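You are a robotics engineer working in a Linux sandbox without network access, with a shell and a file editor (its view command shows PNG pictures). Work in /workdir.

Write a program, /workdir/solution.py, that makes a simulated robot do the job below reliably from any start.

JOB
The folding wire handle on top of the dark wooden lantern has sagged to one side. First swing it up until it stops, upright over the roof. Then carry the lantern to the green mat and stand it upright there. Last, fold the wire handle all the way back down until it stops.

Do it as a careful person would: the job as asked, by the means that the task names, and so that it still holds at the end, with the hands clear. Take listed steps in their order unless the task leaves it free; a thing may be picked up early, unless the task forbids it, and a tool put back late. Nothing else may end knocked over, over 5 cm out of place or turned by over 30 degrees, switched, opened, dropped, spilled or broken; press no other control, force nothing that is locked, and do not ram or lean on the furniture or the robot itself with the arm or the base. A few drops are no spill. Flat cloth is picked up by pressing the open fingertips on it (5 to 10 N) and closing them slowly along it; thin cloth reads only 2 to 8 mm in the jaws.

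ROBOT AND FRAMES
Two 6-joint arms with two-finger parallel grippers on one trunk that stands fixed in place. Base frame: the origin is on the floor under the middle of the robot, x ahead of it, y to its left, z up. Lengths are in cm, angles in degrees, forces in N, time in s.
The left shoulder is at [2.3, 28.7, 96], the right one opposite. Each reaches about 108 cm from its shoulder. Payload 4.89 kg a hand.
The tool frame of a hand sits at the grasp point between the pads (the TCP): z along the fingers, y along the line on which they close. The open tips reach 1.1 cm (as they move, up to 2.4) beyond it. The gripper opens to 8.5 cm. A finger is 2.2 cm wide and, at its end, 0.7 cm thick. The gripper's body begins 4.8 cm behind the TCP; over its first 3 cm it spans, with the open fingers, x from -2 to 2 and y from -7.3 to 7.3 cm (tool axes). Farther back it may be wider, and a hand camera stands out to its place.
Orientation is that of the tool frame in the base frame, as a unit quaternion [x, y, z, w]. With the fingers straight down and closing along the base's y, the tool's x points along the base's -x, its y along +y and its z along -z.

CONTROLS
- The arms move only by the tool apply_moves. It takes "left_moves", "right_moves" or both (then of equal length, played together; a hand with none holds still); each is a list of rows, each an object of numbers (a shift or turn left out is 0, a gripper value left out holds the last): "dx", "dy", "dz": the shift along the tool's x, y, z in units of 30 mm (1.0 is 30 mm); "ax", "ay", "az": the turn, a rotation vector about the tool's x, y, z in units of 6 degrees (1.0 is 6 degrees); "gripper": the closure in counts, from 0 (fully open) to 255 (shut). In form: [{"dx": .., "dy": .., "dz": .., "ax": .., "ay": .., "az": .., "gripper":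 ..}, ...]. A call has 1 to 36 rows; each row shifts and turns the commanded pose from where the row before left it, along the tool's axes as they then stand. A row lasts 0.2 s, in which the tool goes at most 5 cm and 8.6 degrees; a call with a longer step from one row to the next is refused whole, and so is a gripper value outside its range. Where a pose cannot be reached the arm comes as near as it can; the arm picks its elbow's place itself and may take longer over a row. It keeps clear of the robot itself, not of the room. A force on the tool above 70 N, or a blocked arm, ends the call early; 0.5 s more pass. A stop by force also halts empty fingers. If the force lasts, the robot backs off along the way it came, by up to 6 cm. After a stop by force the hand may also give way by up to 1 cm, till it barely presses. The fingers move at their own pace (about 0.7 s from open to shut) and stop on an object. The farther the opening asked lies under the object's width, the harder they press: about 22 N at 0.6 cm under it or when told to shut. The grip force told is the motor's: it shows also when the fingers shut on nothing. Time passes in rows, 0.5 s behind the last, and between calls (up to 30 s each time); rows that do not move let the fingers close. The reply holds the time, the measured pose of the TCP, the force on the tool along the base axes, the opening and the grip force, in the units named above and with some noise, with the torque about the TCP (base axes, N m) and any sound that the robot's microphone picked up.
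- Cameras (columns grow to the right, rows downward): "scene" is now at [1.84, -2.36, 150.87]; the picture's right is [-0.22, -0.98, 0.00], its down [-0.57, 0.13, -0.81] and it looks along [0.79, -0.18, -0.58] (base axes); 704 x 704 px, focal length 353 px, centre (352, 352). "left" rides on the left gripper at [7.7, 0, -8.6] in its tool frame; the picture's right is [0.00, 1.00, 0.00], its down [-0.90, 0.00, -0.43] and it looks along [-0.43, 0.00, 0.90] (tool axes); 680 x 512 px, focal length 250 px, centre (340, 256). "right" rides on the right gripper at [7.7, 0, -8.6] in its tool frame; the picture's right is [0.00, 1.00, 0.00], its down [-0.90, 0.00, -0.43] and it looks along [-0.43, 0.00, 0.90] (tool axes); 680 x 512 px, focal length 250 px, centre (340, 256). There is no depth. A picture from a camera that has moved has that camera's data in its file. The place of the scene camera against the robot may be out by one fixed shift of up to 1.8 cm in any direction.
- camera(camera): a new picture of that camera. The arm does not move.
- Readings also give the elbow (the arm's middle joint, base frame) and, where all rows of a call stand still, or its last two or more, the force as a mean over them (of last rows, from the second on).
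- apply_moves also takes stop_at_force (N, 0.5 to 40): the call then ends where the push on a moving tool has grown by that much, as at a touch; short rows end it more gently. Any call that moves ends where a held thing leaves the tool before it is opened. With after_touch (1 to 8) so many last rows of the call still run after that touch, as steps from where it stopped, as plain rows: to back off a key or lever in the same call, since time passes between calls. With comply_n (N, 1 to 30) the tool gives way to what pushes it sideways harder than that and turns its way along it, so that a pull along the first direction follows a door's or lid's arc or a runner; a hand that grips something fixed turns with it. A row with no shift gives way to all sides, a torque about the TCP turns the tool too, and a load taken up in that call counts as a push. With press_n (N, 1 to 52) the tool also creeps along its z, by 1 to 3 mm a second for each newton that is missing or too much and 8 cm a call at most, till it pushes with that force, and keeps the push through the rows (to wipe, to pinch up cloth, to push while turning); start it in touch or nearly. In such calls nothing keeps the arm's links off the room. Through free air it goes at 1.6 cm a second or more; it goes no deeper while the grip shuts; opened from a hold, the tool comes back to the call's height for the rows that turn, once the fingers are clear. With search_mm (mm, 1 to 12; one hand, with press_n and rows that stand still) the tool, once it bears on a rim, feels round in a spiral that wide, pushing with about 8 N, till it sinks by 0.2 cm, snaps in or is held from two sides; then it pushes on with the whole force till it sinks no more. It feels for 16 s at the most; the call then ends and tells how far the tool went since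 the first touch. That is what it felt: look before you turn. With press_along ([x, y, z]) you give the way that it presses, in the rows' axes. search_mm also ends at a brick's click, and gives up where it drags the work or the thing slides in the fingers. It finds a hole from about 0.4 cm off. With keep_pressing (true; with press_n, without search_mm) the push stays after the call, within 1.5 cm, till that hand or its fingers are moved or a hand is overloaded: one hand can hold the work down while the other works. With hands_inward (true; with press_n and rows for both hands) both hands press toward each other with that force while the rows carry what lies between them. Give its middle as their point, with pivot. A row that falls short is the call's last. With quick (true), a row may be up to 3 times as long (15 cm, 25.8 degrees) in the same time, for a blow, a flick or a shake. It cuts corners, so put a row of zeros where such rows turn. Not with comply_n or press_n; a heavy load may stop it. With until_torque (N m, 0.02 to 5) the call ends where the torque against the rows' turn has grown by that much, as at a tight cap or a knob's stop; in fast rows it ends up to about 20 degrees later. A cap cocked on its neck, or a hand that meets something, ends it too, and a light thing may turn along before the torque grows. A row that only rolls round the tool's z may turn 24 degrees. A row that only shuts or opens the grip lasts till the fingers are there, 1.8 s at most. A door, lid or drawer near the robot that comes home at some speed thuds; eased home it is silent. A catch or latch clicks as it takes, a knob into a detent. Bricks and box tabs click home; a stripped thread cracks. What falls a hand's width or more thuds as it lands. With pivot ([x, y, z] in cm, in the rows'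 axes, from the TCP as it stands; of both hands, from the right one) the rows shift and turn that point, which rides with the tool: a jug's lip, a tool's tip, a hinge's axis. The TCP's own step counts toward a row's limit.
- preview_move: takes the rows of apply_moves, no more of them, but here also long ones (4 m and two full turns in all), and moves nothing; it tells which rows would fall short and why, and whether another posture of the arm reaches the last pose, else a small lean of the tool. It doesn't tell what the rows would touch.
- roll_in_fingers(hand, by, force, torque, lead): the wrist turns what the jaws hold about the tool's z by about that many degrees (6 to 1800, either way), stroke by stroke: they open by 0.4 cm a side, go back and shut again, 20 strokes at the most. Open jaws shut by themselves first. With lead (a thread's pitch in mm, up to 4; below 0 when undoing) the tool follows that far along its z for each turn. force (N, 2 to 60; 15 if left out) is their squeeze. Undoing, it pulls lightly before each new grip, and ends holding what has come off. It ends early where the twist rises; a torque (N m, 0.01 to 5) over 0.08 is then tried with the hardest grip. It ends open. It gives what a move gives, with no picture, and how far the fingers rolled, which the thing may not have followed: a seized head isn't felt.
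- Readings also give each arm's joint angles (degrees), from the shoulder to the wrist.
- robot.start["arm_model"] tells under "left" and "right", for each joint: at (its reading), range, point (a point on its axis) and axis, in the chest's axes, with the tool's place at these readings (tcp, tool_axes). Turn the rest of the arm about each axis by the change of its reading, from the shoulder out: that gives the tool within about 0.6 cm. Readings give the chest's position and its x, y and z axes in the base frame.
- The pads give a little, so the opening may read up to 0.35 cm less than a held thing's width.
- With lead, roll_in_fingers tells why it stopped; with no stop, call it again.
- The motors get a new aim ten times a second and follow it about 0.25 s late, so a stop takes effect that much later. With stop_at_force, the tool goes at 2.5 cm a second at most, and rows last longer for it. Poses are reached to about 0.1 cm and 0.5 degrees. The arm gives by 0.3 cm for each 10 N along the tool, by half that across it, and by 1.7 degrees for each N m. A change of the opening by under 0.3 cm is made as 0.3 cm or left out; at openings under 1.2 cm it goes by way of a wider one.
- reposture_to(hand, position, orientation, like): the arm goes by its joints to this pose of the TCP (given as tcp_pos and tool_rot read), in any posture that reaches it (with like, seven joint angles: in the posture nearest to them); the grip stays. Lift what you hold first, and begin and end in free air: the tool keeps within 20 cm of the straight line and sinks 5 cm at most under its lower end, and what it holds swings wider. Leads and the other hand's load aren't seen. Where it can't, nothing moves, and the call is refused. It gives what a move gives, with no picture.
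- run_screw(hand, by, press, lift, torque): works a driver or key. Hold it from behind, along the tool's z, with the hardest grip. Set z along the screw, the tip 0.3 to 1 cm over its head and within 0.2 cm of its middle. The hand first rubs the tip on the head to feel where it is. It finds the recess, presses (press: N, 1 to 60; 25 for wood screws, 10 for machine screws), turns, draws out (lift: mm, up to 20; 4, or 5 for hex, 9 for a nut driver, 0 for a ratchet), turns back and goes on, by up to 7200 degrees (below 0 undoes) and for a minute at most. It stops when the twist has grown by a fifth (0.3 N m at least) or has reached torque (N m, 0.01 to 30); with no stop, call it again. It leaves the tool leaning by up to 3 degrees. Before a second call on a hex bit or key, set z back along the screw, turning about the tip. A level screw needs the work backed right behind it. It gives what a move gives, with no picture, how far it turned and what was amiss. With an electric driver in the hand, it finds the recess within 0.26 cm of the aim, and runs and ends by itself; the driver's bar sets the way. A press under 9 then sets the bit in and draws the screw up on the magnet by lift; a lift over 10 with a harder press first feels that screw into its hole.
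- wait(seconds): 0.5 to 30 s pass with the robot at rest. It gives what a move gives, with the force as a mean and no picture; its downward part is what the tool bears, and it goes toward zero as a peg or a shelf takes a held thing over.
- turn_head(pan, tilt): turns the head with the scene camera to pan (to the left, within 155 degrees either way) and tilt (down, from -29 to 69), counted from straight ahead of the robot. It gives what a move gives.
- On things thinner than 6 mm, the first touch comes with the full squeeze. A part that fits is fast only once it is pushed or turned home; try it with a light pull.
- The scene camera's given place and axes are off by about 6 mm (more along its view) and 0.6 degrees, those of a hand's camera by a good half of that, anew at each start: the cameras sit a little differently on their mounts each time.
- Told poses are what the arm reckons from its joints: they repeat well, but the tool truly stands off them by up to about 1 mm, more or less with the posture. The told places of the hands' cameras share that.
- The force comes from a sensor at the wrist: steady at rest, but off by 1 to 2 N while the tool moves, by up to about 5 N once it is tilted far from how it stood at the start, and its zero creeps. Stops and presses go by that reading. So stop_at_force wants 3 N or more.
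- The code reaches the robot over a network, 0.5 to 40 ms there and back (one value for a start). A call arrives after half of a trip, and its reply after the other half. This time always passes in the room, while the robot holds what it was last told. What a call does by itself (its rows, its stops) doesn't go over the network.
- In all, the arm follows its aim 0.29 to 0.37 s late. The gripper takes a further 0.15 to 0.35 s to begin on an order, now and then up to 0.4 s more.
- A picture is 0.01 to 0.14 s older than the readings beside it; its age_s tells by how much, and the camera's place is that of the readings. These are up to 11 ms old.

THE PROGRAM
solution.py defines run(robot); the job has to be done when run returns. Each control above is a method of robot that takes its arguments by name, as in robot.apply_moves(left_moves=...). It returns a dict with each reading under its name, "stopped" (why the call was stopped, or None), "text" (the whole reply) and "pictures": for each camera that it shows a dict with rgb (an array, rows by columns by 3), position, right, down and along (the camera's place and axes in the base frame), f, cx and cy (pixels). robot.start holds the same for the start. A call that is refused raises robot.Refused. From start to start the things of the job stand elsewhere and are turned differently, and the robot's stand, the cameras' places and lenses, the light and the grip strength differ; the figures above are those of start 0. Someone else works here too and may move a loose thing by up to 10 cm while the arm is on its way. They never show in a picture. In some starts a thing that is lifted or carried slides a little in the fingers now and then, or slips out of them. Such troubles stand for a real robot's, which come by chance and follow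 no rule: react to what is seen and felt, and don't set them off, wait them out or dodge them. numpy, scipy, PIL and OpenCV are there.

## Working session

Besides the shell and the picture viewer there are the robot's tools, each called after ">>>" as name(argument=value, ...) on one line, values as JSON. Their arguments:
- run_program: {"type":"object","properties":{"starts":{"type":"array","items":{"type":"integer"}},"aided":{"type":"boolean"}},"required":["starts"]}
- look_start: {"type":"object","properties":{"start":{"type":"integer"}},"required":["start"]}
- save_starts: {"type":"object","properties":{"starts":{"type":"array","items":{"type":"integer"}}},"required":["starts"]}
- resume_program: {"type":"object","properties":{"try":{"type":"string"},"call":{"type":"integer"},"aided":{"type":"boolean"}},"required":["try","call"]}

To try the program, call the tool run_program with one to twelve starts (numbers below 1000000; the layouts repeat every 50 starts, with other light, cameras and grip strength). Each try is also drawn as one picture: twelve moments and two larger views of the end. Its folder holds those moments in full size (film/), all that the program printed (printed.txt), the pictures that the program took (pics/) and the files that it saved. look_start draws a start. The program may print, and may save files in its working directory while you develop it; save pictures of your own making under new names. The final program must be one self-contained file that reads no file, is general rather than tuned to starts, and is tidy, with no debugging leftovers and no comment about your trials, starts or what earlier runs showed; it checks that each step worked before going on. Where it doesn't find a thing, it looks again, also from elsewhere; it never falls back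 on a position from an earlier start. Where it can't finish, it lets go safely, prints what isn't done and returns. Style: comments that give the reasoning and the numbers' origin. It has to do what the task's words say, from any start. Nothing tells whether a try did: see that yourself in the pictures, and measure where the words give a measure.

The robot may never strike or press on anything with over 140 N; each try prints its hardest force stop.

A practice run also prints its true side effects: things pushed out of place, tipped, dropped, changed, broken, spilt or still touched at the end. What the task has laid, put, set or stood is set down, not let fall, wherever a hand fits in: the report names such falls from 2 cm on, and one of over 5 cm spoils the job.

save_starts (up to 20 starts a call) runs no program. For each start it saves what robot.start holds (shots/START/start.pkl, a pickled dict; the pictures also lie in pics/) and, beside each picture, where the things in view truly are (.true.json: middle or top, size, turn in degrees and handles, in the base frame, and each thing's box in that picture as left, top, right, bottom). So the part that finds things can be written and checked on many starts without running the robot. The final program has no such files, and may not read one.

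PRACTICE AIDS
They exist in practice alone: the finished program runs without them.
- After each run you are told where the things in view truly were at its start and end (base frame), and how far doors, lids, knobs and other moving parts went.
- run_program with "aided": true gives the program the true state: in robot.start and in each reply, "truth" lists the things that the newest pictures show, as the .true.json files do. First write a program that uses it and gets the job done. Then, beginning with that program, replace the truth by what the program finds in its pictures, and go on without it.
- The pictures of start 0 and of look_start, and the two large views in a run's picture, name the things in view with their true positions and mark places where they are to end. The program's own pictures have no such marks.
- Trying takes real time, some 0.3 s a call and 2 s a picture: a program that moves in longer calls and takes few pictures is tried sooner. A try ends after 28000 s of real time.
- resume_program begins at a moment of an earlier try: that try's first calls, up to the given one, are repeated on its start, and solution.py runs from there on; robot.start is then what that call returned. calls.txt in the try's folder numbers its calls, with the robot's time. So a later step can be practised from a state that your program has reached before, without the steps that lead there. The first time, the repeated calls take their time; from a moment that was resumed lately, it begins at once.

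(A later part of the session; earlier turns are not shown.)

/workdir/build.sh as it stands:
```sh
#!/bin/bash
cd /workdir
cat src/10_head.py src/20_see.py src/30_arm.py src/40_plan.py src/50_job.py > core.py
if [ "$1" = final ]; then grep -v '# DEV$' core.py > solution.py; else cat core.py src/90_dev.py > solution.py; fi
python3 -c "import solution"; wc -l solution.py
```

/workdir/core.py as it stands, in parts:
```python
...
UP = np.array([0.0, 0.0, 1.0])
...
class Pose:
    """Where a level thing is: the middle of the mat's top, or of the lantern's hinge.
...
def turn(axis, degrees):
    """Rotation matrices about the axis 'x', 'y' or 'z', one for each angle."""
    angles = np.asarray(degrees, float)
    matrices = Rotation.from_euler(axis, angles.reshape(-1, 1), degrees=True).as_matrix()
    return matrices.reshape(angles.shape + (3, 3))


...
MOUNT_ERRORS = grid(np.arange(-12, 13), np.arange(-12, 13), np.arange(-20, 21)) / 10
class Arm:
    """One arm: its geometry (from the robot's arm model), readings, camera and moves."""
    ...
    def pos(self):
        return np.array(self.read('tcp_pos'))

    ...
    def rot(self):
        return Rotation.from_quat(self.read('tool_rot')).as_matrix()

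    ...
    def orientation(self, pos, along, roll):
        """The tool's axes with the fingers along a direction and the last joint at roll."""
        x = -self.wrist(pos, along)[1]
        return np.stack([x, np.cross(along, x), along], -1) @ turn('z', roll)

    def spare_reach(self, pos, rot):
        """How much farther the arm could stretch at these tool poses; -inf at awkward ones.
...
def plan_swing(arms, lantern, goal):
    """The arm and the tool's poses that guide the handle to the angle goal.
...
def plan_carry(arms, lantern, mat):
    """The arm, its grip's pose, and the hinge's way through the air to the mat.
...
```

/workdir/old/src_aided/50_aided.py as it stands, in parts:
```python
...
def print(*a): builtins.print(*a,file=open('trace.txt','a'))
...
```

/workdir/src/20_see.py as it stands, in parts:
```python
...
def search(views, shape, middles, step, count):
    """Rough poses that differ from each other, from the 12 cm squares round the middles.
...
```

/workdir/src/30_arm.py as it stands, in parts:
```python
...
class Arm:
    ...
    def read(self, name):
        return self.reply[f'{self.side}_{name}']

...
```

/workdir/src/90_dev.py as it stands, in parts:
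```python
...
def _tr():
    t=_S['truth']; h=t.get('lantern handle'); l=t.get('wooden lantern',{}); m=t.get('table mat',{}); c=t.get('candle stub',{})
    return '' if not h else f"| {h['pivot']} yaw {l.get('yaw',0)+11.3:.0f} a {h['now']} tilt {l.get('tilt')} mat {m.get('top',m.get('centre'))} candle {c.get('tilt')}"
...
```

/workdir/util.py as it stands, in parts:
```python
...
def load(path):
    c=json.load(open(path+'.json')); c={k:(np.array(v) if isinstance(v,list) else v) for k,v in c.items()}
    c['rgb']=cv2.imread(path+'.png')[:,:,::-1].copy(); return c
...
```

```bash
cd /workdir && export OMP_NUM_THREADS=1 OPENBLAS_NUM_THREADS=1; wc -l src/*; cat > plantest.py <<'E'
from core import *
import pickle,time,json
np.set_printoptions(precision=1,suppress=True,legacy='1.25')
class R: pass
r=R(); r.start=pickle.load(open('shots/0/start.pkl','rb'))
arms=[Arm(r,'left'),Arm(r,'right')]
for a in arms:
    p=a.shoulder+(46,0,28); rot=a.orientation(p,turn('y',-30)@-UP,0)
    print(a.shoulder,a.length,a.side_step,a.wrist_link,a.hand_link,rot[:,2],a.spare_reach(p,rot),MOUNT_ERRORS[a.mount_scores.argmax()])
for s in range(20):
    T={t['name']:t for t in json.load(open(f'shots/{s}/pics/000_scene.true.json'))['things']}
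    L=Pose(np.array(T['lantern handle']['pivot']),T['wooden lantern']['yaw']+11.5,88.); m=Pose(np.array(T['table mat']['top']),0)
    t=time.time()
    f=lambda i:' '.join(x if isinstance(x,str) else str(np.round(x,1)) for x in i)
    a=plan_swing(arms,L,0) and f(plan_swing.info)
    b=plan_carry(arms,replace(L,angle=0),m) and f(plan_carry.info)
    c=plan_swing(arms,replace(L,pos=m.pos+18.1*UP,angle=0),87) and f(plan_swing.info)
    print(s,L.pos[:2],a,'|',b,'|',c,round(time.time()-t,1))
E
python3 plantest.py
```

```text
   67 src/10_head.py
  232 src/20_see.py
  142 src/30_arm.py
  127 src/40_plan.py
  214 src/50_job.py
   43 src/90_dev.py
  825 total
[ 6. 42. 96.] 81.69894461521704 -13.399320000000001 10.003857498995 24.200000479014427 [ 0.5  0.  -0.9] 32.12818300589155 [ 0.3  0.4 -0.2]
[  6. -42.  96.] 81.69382982280035 13.395779000000001 10.004164817544831 24.209013512746935 [ 0.5  0.  -0.9] 32.117927482648206 [ 0.4  0.  -0.8]
0 [81.3  1.8] right 30.0 -5.0 20.0 180.0 0.6 | right 10.0 15.0 180.0 0.2 [ 83.  -25.   95.6] | right -25.0 25.0 5.0 180.0 0.3 2.6
1 [81.5 27.7] left 25.0 -10.0 -5.0 0.0 0.3 | left 35.0 -10.0 0.0 0.7 [ 80.6 -17.4  95.6] | right -25.0 25.0 -5.0 0.0 0.2 2.7
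2 [82.   1.6] right 5.0 -30.0 -15.0 0.0 0.5 | right 0.0 -20.0 0.0 0.3 [ 79.8 -25.3  95.6] | right -25.0 25.0 -5.0 0.0 0.2 2.8
3 [76.  27.6] left -5.0 -25.0 0.0 180.0 0.7 | right -35.0 25.0 180.0 1.3 [ 74.2 -34.8  95.6] | right -30.0 0.0 0.0 180.0 0.7 2.8
4 [91.4 28.1] left -10.0 -30.0 15.0 180.0 0.7 | left -45.0 10.0 180.0 1.1 [ 83.  -20.   95.6] | right -25.0 15.0 5.0 180.0 0.3 2.7
5 [76.7 17.8] left 25.0 -10.0 -5.0 0.0 0.3 | left 20.0 -10.0 0.0 0.3 [ 74.9 -14.7  95.6] | right -25.0 25.0 0.0 0.0 0.2 2.6
6 [86.6 17.5] left 25.0 -15.0 15.0 180.0 0.4 | right 50.0 10.0 180.0 1.3 [ 83.  -25.   95.6] | right -5.0 30.0 10.0 180.0 0.4 2.7
7 [72.9 23.9] left 25.0 -25.0 0.0 180.0 0.3 | left 0.0 25.0 180.0 0.5 [ 78.  -15.   95.6] | right 0.0 30.0 5.0 180.0 0.5 2.6
8 [81.2 28.3] left 5.0 -30.0 -5.0 0.0 0.4 | left 0.0 -35.0 0.0 0.8 [ 83.  -15.   95.6] | right -30.0 -15.0 -5.0 0.0 0.7 2.7
9 [77.6 11.5] right 0.0 -30.0 20.0 180.0 0.7 | right -10.0 20.0 180.0 0.4 [ 78.  -20.   95.6] | right -30.0 5.0 5.0 180.0 0.5 2.6
10 [71.9 22.8] left 0.0 -30.0 0.0 180.0 0.7 | left -20.0 0.0 0.0 0.5 [ 75.9 -10.   95.6] | right -30.0 -10.0 0.0 180.0 0.7 2.7
11 [76.7 22.6] left 25.0 -20.0 -5.0 0.0 0.3 | left 30.0 -15.0 0.0 0.6 [ 74.1 -24.1  95.6] | right -25.0 25.0 0.0 0.0 0.2 2.8
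12 [97.3 22.2] left 30.0 15.0 20.0 180.0 1.0 | left 25.0 20.0 180.0 0.6 [84.3 -0.  95.6] | right 0.0 30.0 5.0 180.0 0.5 3.9
13 [74.9 13.9] left 25.0 -25.0 0.0 180.0 0.2 | right 20.0 10.0 180.0 0.3 [ 78.  -20.   95.6] | right -10.0 25.0 5.0 180.0 0.3 2.7
14 [81.2 24.5] left -10.0 -30.0 0.0 0.0 0.9 | left -25.0 -10.0 0.0 0.7 [ 81.1 -10.7  95.6] | right -30.0 -15.0 5.0 180.0 0.9 2.7
15 [77.3 21.8] left 30.0 -5.0 0.0 180.0 0.5 | right 35.0 -10.0 180.0 1.0 [ 78.  -25.   95.6] | right 0.0 30.0 0.0 180.0 0.6 2.8
16 [78.6  4.9] left 25.0 5.0 5.0 180.0 0.7 | right 20.0 0.0 0.0 0.5 [ 81.4 -24.5  95.6] | right 0.0 30.0 -5.0 0.0 0.8 2.8
17 [85.2 25.6] left -5.0 -25.0 -10.0 0.0 0.6 | left 0.0 -25.0 0.0 0.5 [ 80.2 -11.6  95.6] | left -25.0 10.0 -25.0 0.0 0.7 2.7
18 [84.4 10.9] right 25.0 -25.0 30.0 180.0 0.8 | left -35.0 5.0 180.0 0.7 [ 83.  -15.   95.6] | right -30.0 5.0 10.0 180.0 0.4 2.8
19 [77.3 16. ] left 15.0 -25.0 5.0 180.0 0.3 | right 25.0 15.0 180.0 0.4 [ 83.  -20.   95.6] | right -15.0 25.0 10.0 180.0 0.3 3.0
```

```bash
cd /workdir && ./build.sh && grep -n "truth" core.py | head
```

```text
825 solution.py
```

>>> run_program(starts=[2,10,12,3], aided=true)

```text
start 2: the program ran to its end; ended at 200 s after 116 calls; force stops 0; side effects: none; picture: runs/008_start2/film.png
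truly, at the start (base frame, cm): lantern handle middle [79.5, 8.2, 93.4], turned to 88.0 degrees (shut 0.0, open 88.0); wooden lantern middle [81.6, 1.5, 85.6], turned 99.0 degrees; table mat top [79.8, -25.3, 75.6], turned 84.0 degrees
truly, at the end (base frame, cm): lantern handle middle [77.4, -18.6, 94.0], turned to 88.0 degrees (shut 0.0, open 88.0); wooden lantern middle [79.4, -25.3, 86.2], turned 98.0 degrees; table mat top [79.8, -25.3, 75.6], turned 84.0 degrees
truly, parts that move: lantern handle turns from 0 (shut) to 88 (open) degrees: 88 at the start, -1.3 to 88 on the way, 88 at the end; lantern door turns from 0 (shut) to 120 (open) degrees: 19 at the start, 19 to 19.1 on the way, 19 at the end; mousse jar lid turns from 0 (shut) to 215 (open) degrees: 196.1 at the start, 196.1 to 196.1 on the way, 196.1 at the end; lighter trigger slides from 0 (shut) to 9 (open) mm: -0 at the start, -0 to -0 on the way, -0 at the end; left table drawer slides from 0 (shut) to 320 (open) mm: 0 at the start, 0 to 0 on the way, 0 at the end; lantern hook turns from 0 (shut) to 175 (open) degrees: 160 at the start, 160 to 160 on the way, 160 at the end

start 10: the program ran to its end; ended at 199 s after 116 calls; force stops 0; side effects: none; picture: runs/008_start10/film.png
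truly, at the start (base frame, cm): lantern handle middle [78.9, 21.9, 93.4], turned to 88.0 degrees (shut 0.0, open 88.0); wooden lantern middle [72.0, 23.2, 85.6], turned -19.0 degrees; table mat top [75.9, -10.0, 75.6], turned -87.0 degrees
truly, at the end (base frame, cm): lantern handle middle [83.2, -11.1, 94.0], turned to 88.0 degrees (shut 0.0, open 88.0); wooden lantern middle [76.3, -9.9, 86.2], turned -18.0 degrees; table mat top [75.9, -10.0, 75.6], turned -87.0 degrees
truly, parts that move: lantern handle turns from 0 (shut) to 88 (open) degrees: 88 at the start, -10.9 to 88 on the way, 88 at the end; lantern door turns from 0 (shut) to 120 (open) degrees: 19 at the start, 19 to 19.1 on the way, 19.1 at the end; lantern hook turns from 0 (shut) to 175 (open) degrees: 160 at the start, 160 to 160.1 on the way, 160.1 at the end; mousse jar lid turns from 0 (shut) to 215 (open) degrees: 196.1 at the start, 196.1 to 196.1 on the way, 196.1 at the end; lighter trigger slides from 0 (shut) to 9 (open) mm: -0 at the start, -0 to -0 on the way, -0 at the end; left table drawer slides from 0 (shut) to 320 (open) mm: 0 at the start, 0 to 0 on the way, 0 at the end

start 12: the program ran to its end; ended at 282 s after 179 calls; force stops 0; side effects: none; picture: runs/008_start12/film.png
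truly, at the start (base frame, cm): lantern handle middle [91.9, 17.7, 93.4], turned to 88.0 degrees (shut 0.0, open 88.0); wooden lantern middle [97.5, 21.8, 85.6], turned -152.0 degrees; table mat top [84.3, -36.1, 75.6], turned -81.0 degrees
truly, at the end (base frame, cm): lantern handle middle [79.0, -40.9, 94.0], turned to 88.0 degrees (shut 0.0, open 88.0); wooden lantern middle [84.4, -36.5, 86.2], turned -148.0 degrees; table mat top [84.3, -36.1, 75.6], turned -81.0 degrees
truly, parts that move: lantern handle turns from 0 (shut) to 88 (open) degrees: 88 at the start, -0.7 to 88 on the way, 88 at the end; lantern door turns from 0 (shut) to 120 (open) degrees: 19 at the start, 19 to 19.1 on the way, 19.1 at the end; mousse jar lid turns from 0 (shut) to 215 (open) degrees: 196.1 at the start, 196.1 to 196.1 on the way, 196.1 at the end; mousse jar clasp turns from 0 (shut) to 140 (open) degrees: 137.3 at the start, 137.3 to 137.3 on the way, 137.3 at the end; lighter trigger slides from 0 (shut) to 9 (open) mm: -0 at the start, -0 to -0 on the way, -0 at the end; mousse jar clasp turns from 0 (shut) to 140 (open) degrees: 139.5 at the start, 139.5 to 139.5 on the way, 139.5 at the end; mousse jar clasp turns from 0 (shut) to 140 (open) degrees: 137.3 at the start, 137.3 to 137.3 on the way, 137.3 at the end; lantern hook turns from 0 (shut) to 175 (open) degrees: 160 at the start, 160 to 160.1 on the way, 160.1 at the end

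start 3: the program ran to its end; ended at 221 s after 130 calls; force stops 0; side effects: none; picture: runs/008_start3/film.png
truly, at the start (base frame, cm): lantern handle middle [83.0, 26.6, 93.4], turned to 88.0 degrees (shut 0.0, open 88.0); wooden lantern middle [76.1, 28.0, 85.6], turned -19.0 degrees; table mat top [74.2, -34.8, 75.6], turned 93.0 degrees
truly, at the end (base frame, cm): lantern handle middle [82.5, -35.8, 94.0], turned to 88.0 degrees (shut 0.0, open 88.0); wooden lantern middle [75.7, -34.1, 86.2], turned -22.0 degrees; table mat top [74.2, -34.8, 75.6], turned 93.0 degrees; lantern hook middle [65.4, -34.8, 86.0], turned to 160.1 degrees (shut 0.0, open 175.0); lantern door middle [70.0, -31.6, 84.8], turned to 18.9 degrees (shut 0.0, open 120.0)
truly, parts that move: lantern handle turns from 0 (shut) to 88 (open) degrees: 88 at the start, -9.5 to 88 on the way, 88 at the end; lantern door turns from 0 (shut) to 120 (open) degrees: 19 at the start, 18.7 to 19 on the way, 18.9 at the end; lantern hook turns from 0 (shut) to 175 (open) degrees: 160 at the start, 160 to 160.1 on the way, 160.1 at the end; mousse jar lid turns from 0 (shut) to 215 (open) degrees: 196.1 at the start, 196.1 to 196.1 on the way, 196.1 at the end; lighter trigger slides from 0 (shut) to 9 (open) mm: -0 at the start, -0 to -0 on the way, -0 at the end; right table drawer slides from 0 (shut) to 320 (open) mm: 0 at the start, 0 to 0 on the way, 0 at the end
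```

```bash
cd /workdir && cut -c1-200 runs/008_start3/trace.txt; cat runs/008_start*/printed.txt
```

```text
7 lantern_places [(0.51, array([76.35, 27.4 ])), (0.36, array([76.15, 27.2 ])), (0.3, array([111.85, -44.95])), (0.28, array([110.55, -45.45]))] | [76.0, 27.6, 93.1] yaw -8 a 88.0 tilt 0 mat [74.2, -3
13 fit_lantern ('[76.05 27.6  93.3 ] yaw -7.5 a 87.0', array([0.65, 0.65, 0.66], dtype=float32)) | [76.0, 27.6, 93.1] yaw -8 a 88.0 tilt 0 mat [74.2, -34.8, 75.6] candle 0
13 fit_mat ('[ 74.55 -34.91  75.8 ] yaw 93.3 a 0.0', 0.99) | [76.0, 27.6, 93.1] yaw -8 a 88.0 tilt 0 mat [74.2, -34.8, 75.6] candle 0
13 plan_swing ('left', -5.0, -25.0, 0.0, 180.0, 0.732581302751875) | [76.0, 27.6, 93.1] yaw -8 a 88.0 tilt 0 mat [74.2, -34.8, 75.6] candle 0
24 track_lantern ('[76.05 27.4  93.15] yaw -7.2 a 87.0', 0.73, True) | [76.0, 27.6, 93.1] yaw -8 a 88.0 tilt 0 mat [74.2, -34.8, 75.6] candle 0
29 feel (array([-0.14,  0.09,  0.26]), 3.0) | [76.0, 27.6, 93.1] yaw -8 a 88.0 tilt 0 mat [74.2, -34.8, 75.6] candle 0
31 take_handle (True, 0.65) | [76.2, 27.6, 93.1] yaw -8 a 87.9 tilt 0 mat [74.2, -34.8, 75.6] candle 0
35 feel (array([ 1.55,  0.46, -0.31]), 0.65) | [76.2, 27.6, 93.1] yaw -8 a 68.2 tilt 0 mat [74.2, -34.8, 75.6] candle 0
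38 feel (array([ 1.44, -1.75,  0.62]), 0.6) | [76.2, 27.6, 93.1] yaw -8 a 49.3 tilt 0 mat [74.2, -34.8, 75.6] candle 0
42 feel (array([ 0.45, -0.07,  0.14]), 0.55) | [76.2, 27.6, 93.1] yaw -8 a 29.7 tilt 0 mat [74.2, -34.8, 75.6] candle 0
46 feel (array([ 0.19,  1.45, -1.06]), 0.47) | [76.2, 27.6, 93.2] yaw -8 a 14.6 tilt 0 mat [74.2, -34.8, 75.6] candle 0
49 feel (array([0.3 , 2.2 , 0.46]), 0.45) | [76.2, 27.6, 93.2] yaw -8 a -0.4 tilt 0 mat [74.2, -34.8, 75.6] candle 0
55 let_go  | [76.3, 27.6, 93.1] yaw -8 a -0.5 tilt 0 mat [74.2, -34.8, 75.6] candle 0
60 fit_lantern ('[76.35 27.6  93.2 ] yaw -7.8 a -1.0', array([0.83, 0.64, 0.63], dtype=float32)) | [76.3, 27.6, 93.1] yaw -8 a -0.5 tilt 0 mat [74.2, -34.8, 75.6] candle 0
60 fit_mat ('[ 74.55 -34.82  75.8 ] yaw 93.3 a 0.0', 1.0) | [76.3, 27.6, 93.1] yaw -8 a -0.5 tilt 0 mat [74.2, -34.8, 75.6] candle 0
60 plan_carry ('right', -30.0, 30.0, 180.0, 1.3910780244925467, array([ 74.55, -34.82,  95.8 ])) | [76.3, 27.6, 93.1] yaw -8 a -0.5 tilt 0 mat [74.2, -34.8, 75.6] candle 0
74 track_lantern ('[76.1  27.7  93.15] yaw -7.8 a -1.0', 0.63, True) | [76.3, 27.6, 93.1] yaw -8 a -0.5 tilt 0 mat [74.2, -34.8, 75.6] candle 0
79 feel (array([-1.67, -0.36,  1.07]), 3.05) | [76.3, 27.6, 93.1] yaw -8 a -0.5 tilt 0 mat [74.2, -34.8, 75.6] candle 0
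81 take_handle (True, 0.47) | [76.4, 27.6, 93.2] yaw -10 a -0.7 tilt 0 mat [74.2, -34.8, 75.6] candle 0
81 track_lantern ('[76.35 27.75 93.1 ] yaw -9.9 a -1.0', 0.69, True) | [76.4, 27.6, 93.2] yaw -10 a -0.7 tilt 0 mat [74.2, -34.8, 75.6] candle 0
84 track_lantern ('[77.08 27.55 95.76] yaw -9.6 a -1.0', 0.56, True) | [77.2, 27.4, 95.8] yaw -10 a -3.4 tilt 1 mat [74.2, -34.8, 75.6] candle 0
86 track_lantern ('[74.55 25.85 95.78] yaw -9.6 a -1.0', 0.57, True) | [74.6, 25.7, 95.8] yaw -10 a -3.2 tilt 1 mat [74.2, -34.8, 75.6] candle 0
89 track_lantern ('[74.68 21.92 95.79] yaw -9.9 a -1.0', 0.54, True) | [74.7, 21.8, 95.9] yaw -10 a -3.2 tilt 1 mat [74.2, -34.8, 75.6] candle 0
92 track_lantern ('[74.51 18.22 95.78] yaw -9.6 a -1.0', 0.57, True) | [74.6, 18.1, 95.9] yaw -10 a -3.2 tilt 2 mat [74.2, -34.8, 75.6] candle 0
94 track_lantern ('[74.59 14.47 95.8 ] yaw -9.6 a -1.0', 0.54, True) | [74.6, 14.4, 95.9] yaw -10 a -3.2 tilt 2 mat [74.2, -34.8, 75.6] candle 0
97 track_lantern ('[74.53 10.6  95.74] yaw -9.6 a -1.0', 0.5, True) | [74.6, 10.5, 95.9] yaw -10 a -3.2 tilt 2 mat [74.2, -34.8, 75.6] candle 0
100 track_lantern ('[74.58  6.83 95.89] yaw -9.9 a -1.0', 0.51, True) | [74.6, 6.8, 95.9] yaw -10 a -3.4 tilt 2 mat [74.2, -34.8, 75.6] candle 0
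102 track_lantern ('[74.59  3.1  95.88] yaw -9.6 a -1.0', 0.53, True) | [74.6, 3.0, 95.9] yaw -10 a -3.6 tilt 2 mat [74.2, -34.8, 75.6] candle 0
105 track_lantern ('[74.6  -0.67 95.74] yaw -9.6 a -1.0', 0.53, True) | [74.6, -0.8, 95.8] yaw -10 a -3.6 tilt 2 mat [74.2, -34.8, 75.6] candle 0
108 track_lantern ('[74.54 -4.49 95.71] yaw -9.6 a -1.0', 0.46, True) | [74.6, -4.6, 95.8] yaw -10 a -3.6 tilt 2 mat [74.2, -34.8, 75.3] candle 0
111 track_lantern ('[74.58 -8.26 95.71] yaw -9.9 a -1.0', 0.49, True) | [74.7, -8.4, 96.0] yaw -10 a -3.7 tilt 2 mat [74.2, -34.8, 75.3] candle 0
113 track_lantern ('[ 74.5  -12.02  95.87] yaw -9.6 a -1.0', 0.46, True) | [74.6, -12.2, 96.1] yaw -10 a -3.8 tilt 2 mat [74.2, -34.8, 75.3] candle 0
116 track_lantern ('[ 74.64 -16.02  95.94] yaw -9.9 a -1.0', 0.46, True) | [74.7, -16.1, 96.0] yaw -10 a -3.9 tilt 2 mat [74.2, -34.8, 75.3] candle 0
119 track_lantern ('[ 74.61 -19.61  95.87] yaw -9.3 a -1.0', 0.48, True) | [74.7, -19.7, 95.9] yaw -10 a -4.0 tilt 2 mat [74.2, -34.8, 75.3] candle 0
122 track_lantern ('[ 74.5  -23.52  95.86] yaw -9.0 a -1.0', 0.48, True) | [74.6, -23.6, 95.8] yaw -10 a -4.0 tilt 2 mat [74.2, -34.8, 75.3] candle 0
124 track_lantern ('[ 74.65 -27.22  95.78] yaw -9.0 a -1.0', 0.47, True) | [74.7, -27.3, 95.7] yaw -10 a -4.1 tilt 2 mat [74.2, -34.8, 75.3] candle 0
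127 track_lantern ('[ 74.5  -31.05  95.9 ] yaw -9.0 a -1.0', 0.5, True) | [74.6, -31.1, 95.8] yaw -10 a -4.1 tilt 2 mat [74.2, -34.8, 75.3] candle 0
130 track_lantern ('[ 74.68 -34.79  95.67] yaw -9.6 a -1.0', 0.51, True) | [74.7, -34.9, 95.7] yaw -10 a -4.2 tilt 2 mat [74.2, -34.8, 75.3] candle 0
130 bear (True, 0.45) | [74.7, -34.9, 95.7] yaw -10 a -4.2 tilt 2 mat [74.2, -34.8, 75.3] candle 0
130 fit_mat ('[ 74.61 -34.36  75.8 ] yaw 92.7 a 0.0', 0.4) | [74.7, -34.9, 95.7] yaw -10 a -4.2 tilt 2 mat [74.2, -34.8, 75.3] candle 0
132 feel (array([ 0.13,  0.12, -6.28]), 0.45) | [74.8, -34.9, 95.7] yaw -10 a -4.2 tilt 2 mat [74.2, -34.8, 75.3] candle 0
134 feel (array([ 0.43, -0.21, -6.21]), 0.45) | [74.8, -34.9, 95.5] yaw -10 a -4.2 tilt 2 mat [74.2, -34.8, 75.3] candle 0
136 feel (array([ 0.66, -0.18, -6.05]), 0.45) | [74.8, -34.9, 95.3] yaw -10 a -4.3 tilt 2 mat [74.2, -34.8, 75.3] candle 0
138 feel (array([ 0.46, -0.11, -6.07]), 0.45) | [74.8, -34.9, 95.1] yaw -10 a -4.3 tilt 2 mat [74.2, -34.8, 75.3] candle 0
140 feel (array([ 0.07,  0.14, -5.8 ]), 0.45) | [74.8, -34.9, 94.9] yaw -10 a -4.3 tilt 2 mat [74.2, -34.8, 75.3] candle 0
142 feel (array([ 0.1 , -0.02, -5.83]), 0.45) | [74.8, -34.9, 94.7] yaw -10 a -4.3 tilt 2 mat [74.2, -34.8, 75.3] candle 0
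145 feel (array([ 0.3 ,  0.07, -5.87]), 0.45) | [74.8, -34.9, 94.5] yaw -10 a -4.4 tilt 2 mat [74.2, -34.8, 75.3] candle 0
147 feel (array([ 0.38,  0.06, -6.32]), 0.45) | [74.8, -34.9, 94.3] yaw -10 a -4.4 tilt 2 mat [74.2, -34.8, 75.3] candle 0
149 feel (array([ 0.26, -0.23, -6.14]), 0.45) | [74.8, -34.9, 94.1] yaw -10 a -4.4 tilt 2 mat [74.2, -34.8, 75.3] candle 0
151 feel (array([ 0.44, -0.06, -5.44]), 0.45) | [75.0, -34.9, 93.9] yaw -10 a -5.9 tilt 1 mat [74.2, -34.8, 75.3] candle 0
153 feel (array([ 0.36,  0.6 , -3.18]), 0.45) | [75.2, -35.0, 93.8] yaw -10 a -7.8 tilt 1 mat [74.2, -34.8, 75.3] candle 0
156 feel (array([0.13, 1.8 , 2.4 ]), 0.45) | [75.2, -35.0, 93.8] yaw -10 a -8.0 tilt 1 mat [74.2, -34.8, 75.3] candle 0
162 let_go  | [75.3, -34.7, 93.7] yaw -10 a -8.0 tilt 0 mat [74.2, -34.8, 75.3] candle 0
168 fit_lantern ('[ 75.23 -34.59  93.72] yaw -9.6 a -9.0', array([0.83, 0.68, 0.6 ], dtype=float32)) | [75.3, -34.7, 93.7] yaw -10 a -8.0 tilt 0 mat [74.2, -34.8, 75.3] candle 0
168 fit_mat ('[ 75.04 -34.57  75.8 ] yaw 93.3 a 0.0', 0.72) | [75.3, -34.7, 93.7] yaw -10 a -8.0 tilt 0 mat [74.2, -34.8, 75.3] candle 0
168 plan_swing ('right', -30.0, 0.0, 0.0, 180.0, 0.7579114204324047) | [75.3, -34.7, 93.7] yaw -10 a -8.0 tilt 0 mat [74.2, -34.8, 75.3] candle 0
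177 track_lantern ('[ 75.13 -34.79  93.67] yaw -9.6 a -9.0', 0.7, True) | [75.3, -34.7, 93.7] yaw -10 a -8.0 tilt 0 mat [74.2, -34.8, 75.3] candle 0
182 feel (array([ 0.14, -1.08,  0.12]), 2.95) | [75.3, -34.7, 93.7] yaw -10 a -8.0 tilt 0 mat [74.2, -34.8, 75.3] candle 0
184 take_handle (True, 0.45) | [75.3, -34.7, 93.7] yaw -10 a -9.5 tilt 0 mat [74.2, -34.8, 75.3] candle 0
188 feel (array([ 0.24,  0.41, -0.74]), 0.47) | [75.5, -34.6, 93.7] yaw -12 a 12.2 tilt 0 mat [74.2, -34.8, 75.3] candle 0
192 feel (array([ 1.77, -0.72,  3.23]), 0.55) | [75.5, -34.6, 93.7] yaw -11 a 30.4 tilt 0 mat [74.2, -34.8, 75.3] candle 0
196 feel (array([ 3.96, -0.76,  2.59]), 0.6) | [75.4, -34.5, 93.8] yaw -11 a 50.4 tilt 0 mat [74.2, -34.8, 75.3] candle 0
200 feel (array([ 3.33, -0.24,  0.8 ]), 0.6) | [75.4, -34.5, 93.8] yaw -11 a 68.8 tilt 0 mat [74.2, -34.8, 75.3] candle 0
204 feel (array([ 0.17,  1.1 , -0.9 ]), 0.65) | [75.6, -34.5, 93.7] yaw -11 a 86.6 tilt 0 mat [74.2, -34.8, 75.3] candle 0
210 let_go  | [75.6, -34.5, 93.7] yaw -11 a 88.0 tilt 0 mat [74.2, -34.8, 75.3] candle 0
215 fit_lantern ('[ 75.53 -34.39  93.67] yaw -11.1 a 88.0', array([0.53, 0.7 , 0.61], dtype=float32)) | [75.6, -34.5, 93.7] yaw -11 a 88.0 tilt 0 mat [74.2, -34.8, 75.3] candle 0
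215 fit_mat ('[ 75.01 -34.58  75.8 ] yaw 93.3 a 0.0', 0.71) | [75.6, -34.5, 93.7] yaw -11 a 88.0 tilt 0 mat [74.2, -34.8, 75.3] candle 0
END 221.0
```

View /workdir/runs/008_start3/film.png

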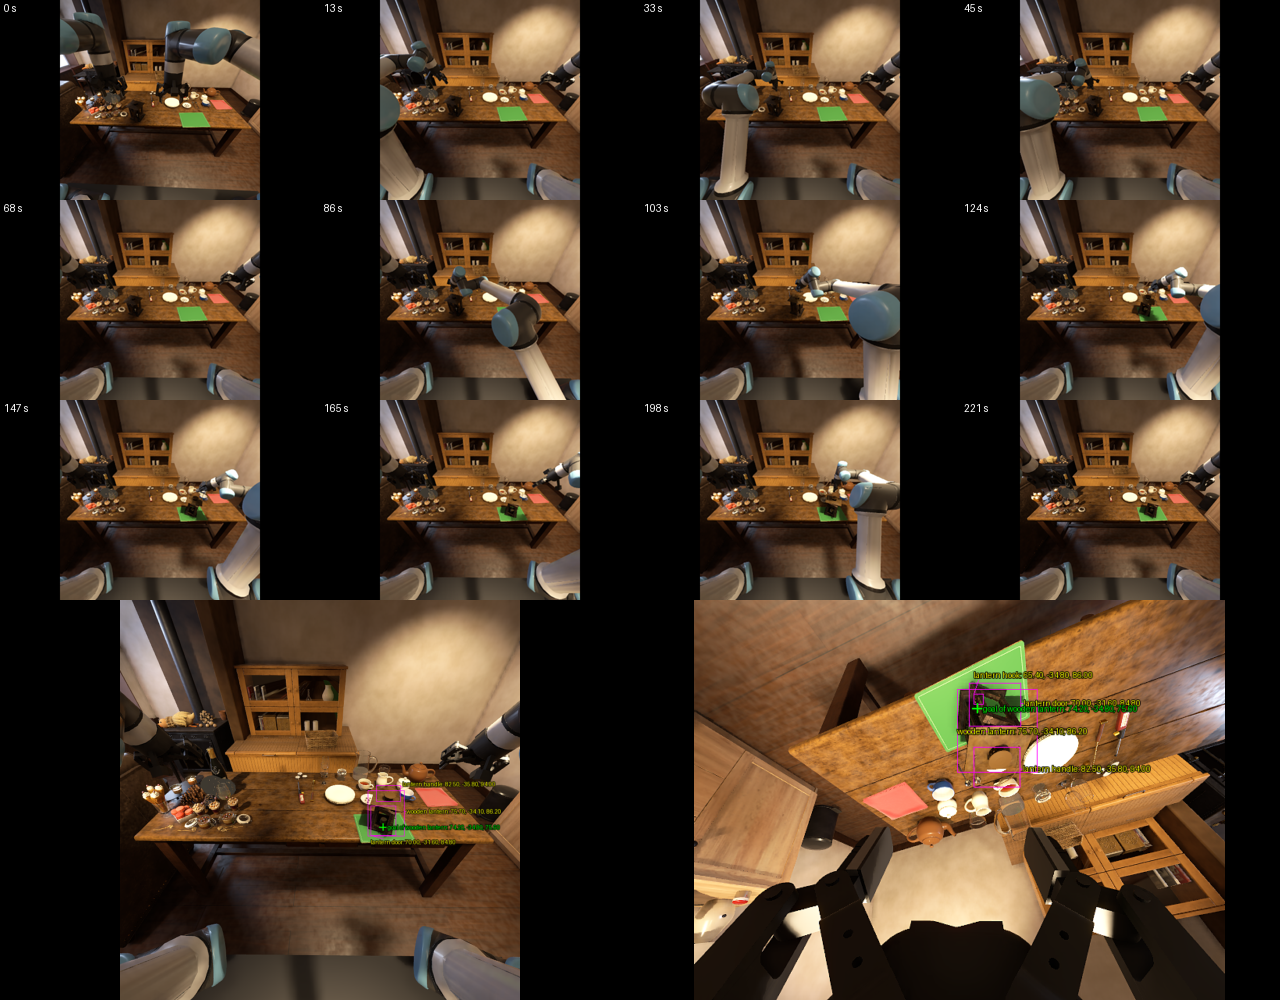

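```bash
cd /workdir && for s in 2 10; do echo == $s; sed -n '/plan_carry/,/let_go/p' runs/008_start$s/trace.txt | grep -v feel | sed 's/ mat \[.*//' | cut -c1-170; done; grep -h "STOP\|TEXT" runs/008_*/trace.txt | cut -c1-150 | sort | uniq -c
```

```text
== 2
69 plan_carry ('right', 0.0, -20.0, 0.0, 0.26607219729724135, array([ 79.8 , -25.47,  95.9 ])) | [82.1, 1.7, 93.1] yaw 110 a -0.9 tilt 0
83 track_lantern ('[82.    1.75 93.2 ] yaw 110.7 a 0.0', 0.61, True) | [82.1, 1.7, 93.1] yaw 110 a -0.9 tilt 0
90 take_handle (True, 0.32) | [82.1, 1.7, 93.2] yaw 110 a -0.5 tilt 0
90 track_lantern ('[82.    1.75 93.1 ] yaw 110.7 a 0.0', 0.67, True) | [82.1, 1.7, 93.2] yaw 110 a -0.5 tilt 0
92 track_lantern ('[82.19  1.61 95.86] yaw 110.4 a 0.0', 0.64, True) | [82.3, 1.6, 95.9] yaw 110 a 0.2 tilt 1
95 track_lantern ('[79.79 -0.77 95.93] yaw 110.1 a 0.0', 0.67, True) | [79.9, -0.8, 95.9] yaw 110 a 0.5 tilt 1
97 track_lantern ('[79.86 -4.28 95.88] yaw 110.1 a 0.0', 0.66, True) | [79.9, -4.3, 95.9] yaw 110 a 0.7 tilt 1
100 track_lantern ('[79.8  -7.8  95.98] yaw 110.4 a 0.0', 0.73, True) | [79.9, -7.9, 96.0] yaw 110 a 0.7 tilt 1
103 track_lantern ('[ 79.8  -11.46  95.82] yaw 110.1 a 0.0', 0.69, True) | [79.9, -11.5, 95.9] yaw 110 a 0.9 tilt 1
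105 track_lantern ('[ 79.79 -14.91  95.87] yaw 110.7 a 0.0', 0.77, True) | [79.9, -15.0, 95.9] yaw 110 a 0.9 tilt 1
108 track_lantern ('[ 79.85 -18.36  95.84] yaw 110.4 a 0.0', 0.74, True) | [79.9, -18.4, 95.9] yaw 110 a 0.9 tilt 1
110 track_lantern ('[ 79.77 -21.98  95.91] yaw 110.7 a 0.0', 0.76, True) | [79.8, -22.0, 96.0] yaw 110 a 0.9 tilt 1
113 track_lantern ('[ 79.76 -25.49  96.02] yaw 110.7 a 0.0', 0.79, True) | [79.8, -25.5, 96.0] yaw 110 a 1.1 tilt 1
113 bear (True, 0.32) | [79.8, -25.5, 96.0] yaw 110 a 1.1 tilt 1
113 fit_mat ('[ 80.06 -24.88  75.9 ] yaw 83.1 a 0.0', 0.54) | [79.8, -25.5, 96.0] yaw 110 a 1.1 tilt 1
146 let_go  | [79.8, -25.3, 93.7] yaw 110 a -1.2 tilt 0
== 10
60 plan_carry ('left', -20.0, 0.0, 0.0, 0.5423846374284385, array([75.79, -9.75, 95.55])) | [72.2, 22.8, 93.1] yaw -8 a -1.7 tilt 0
69 track_lantern ('[72.15 22.95 93.1 ] yaw -7.8 a -3.0', 0.75, True) | [72.2, 22.8, 93.1] yaw -8 a -1.7 tilt 0
76 take_handle (True, 0.4) | [72.2, 22.8, 93.1] yaw -8 a -2.9 tilt 0
76 track_lantern ('[72.1  22.95 93.05] yaw -7.5 a -3.0', 0.75, True) | [72.2, 22.8, 93.1] yaw -8 a -2.9 tilt 0
78 track_lantern ('[73.32 22.74 95.7 ] yaw -7.5 a -3.0', 0.74, True) | [73.4, 22.5, 95.8] yaw -8 a -7.5 tilt 1
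81 track_lantern ('[72.59 19.21 95.56] yaw -7.5 a -3.0', 0.71, True) | [72.6, 19.0, 95.6] yaw -8 a -7.3 tilt 1
83 track_lantern ('[73.07 15.57 95.48] yaw -7.5 a -3.0', 0.69, True) | [73.1, 15.4, 95.6] yaw -8 a -7.2 tilt 1
86 track_lantern ('[73.3  11.99 95.57] yaw -7.2 a -3.0', 0.62, True) | [73.3, 11.8, 95.6] yaw -8 a -7.1 tilt 1
88 track_lantern ('[73.73  8.36 95.53] yaw -7.8 a -3.0', 0.63, True) | [73.8, 8.2, 95.6] yaw -8 a -7.1 tilt 1
91 track_lantern ('[74.22  4.77 95.63] yaw -7.5 a -3.0', 0.63, True) | [74.3, 4.6, 95.5] yaw -8 a -7.1 tilt 1
94 track_lantern ('[74.54  1.09 95.51] yaw -7.5 a -3.0', 0.64, True) | [74.6, 1.0, 95.4] yaw -8 a -7.0 tilt 1
96 track_lantern ('[75.   -2.5  95.54] yaw -7.5 a -3.0', 0.66, True) | [75.0, -2.7, 95.5] yaw -8 a -7.0 tilt 1
99 track_lantern ('[75.44 -6.11 95.31] yaw -7.8 a -3.0', 0.66, True) | [75.5, -6.3, 95.3] yaw -8 a -6.8 tilt 1
101 track_lantern ('[75.76 -9.82 95.45] yaw -7.8 a -3.0', 0.7, True) | [75.8, -10.0, 95.5] yaw -8 a -6.8 tilt 1
101 bear (True, 0.36) | [75.8, -10.0, 95.5] yaw -8 a -6.8 tilt 1
101 fit_mat ('[75.21 -9.86 75.55] yaw 93.3 a 0.0', 1.0) | [75.8, -10.0, 95.5] yaw -8 a -6.8 tilt 1
130 let_go  | [76.2, -10.0, 93.7] yaw -8 a -9.5 tilt 0
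```

```bash
cd /workdir && cat > summ.py <<'E'
import sys,glob,re,os,numpy as np
for d in sorted(glob.glob('runs/'+sys.argv[1]+'*'),key=lambda d:(d[:8],int(d.split('start')[1]))):
    L=open(d+'/trace.txt').read().split('\n')
    f=lambda k:[l for l in L if k in l]
    fl=[[float(x) for x in re.search(r'array\(\[(.*?)\]',l).group(1).split(',')] for l in f(' fit_lantern') if '(None' not in l]
    tr=[float(re.search(r"', (-?[\d.]+), (True|False)",l).group(1)) for l in f(' track_lantern')]
    mats=[float(m.group(1)) for l in f(' fit_mat') if (m:=re.search(r", ([\d.]+)\)",l))]
    F=[np.linalg.norm([float(x) for x in re.search(r'array\(\[(.*?)\]',l).group(1).split(',')]) for l in f(' feel')]
    seq=''
    for l in L:
        if 'plan_swing' in l: seq+='S'
        if 'plan_carry' in l: seq+='C'
        if 'take_handle (False' in l: seq+='!t'
        if 'bear (False' in l: seq+='!b'
        if 'fit_lantern (None' in l: seq+='?l'
        if 'fit_mat (None' in l: seq+='?m'
        if 'STOP' in l: seq+='#'
        if 'lantern_places' in l: seq+='h'
    ang=[m.group(1) for l in f(' let_go') if (m:=re.search(r'\|.* a (-?[\d.]+)',l))]
    print(d[5:],seq,'wire %.2f body %.2f track %.2f mat %.2f Fmax %.0f'%(min(x[0] for x in fl),min(min(x[1:]) for x in fl),min(tr),min(mats),max(F)),' '.join(ang),open(d+'/printed.txt').read()[:200] if os.path.exists(d+'/printed.txt') else '')
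E
python3 summ.py 008
```

```text
008_start2 hSCS wire 0.66 body 0.56 track 0.61 mat 0.54 Fmax 7 -0.9 -1.2 88.0 
008_start3 hSCS wire 0.53 body 0.60 track 0.46 mat 0.40 Fmax 6 -0.5 -8.0 88.0 
008_start10 hSC?lS wire 0.58 body 0.53 track 0.62 mat 0.77 Fmax 7 -1.7 -9.5 88.0 
008_start12 hSCCS wire 0.67 body 0.60 track 0.61 mat 0.56 Fmax 7 -0.7 1.7 2.0 88.0 
```

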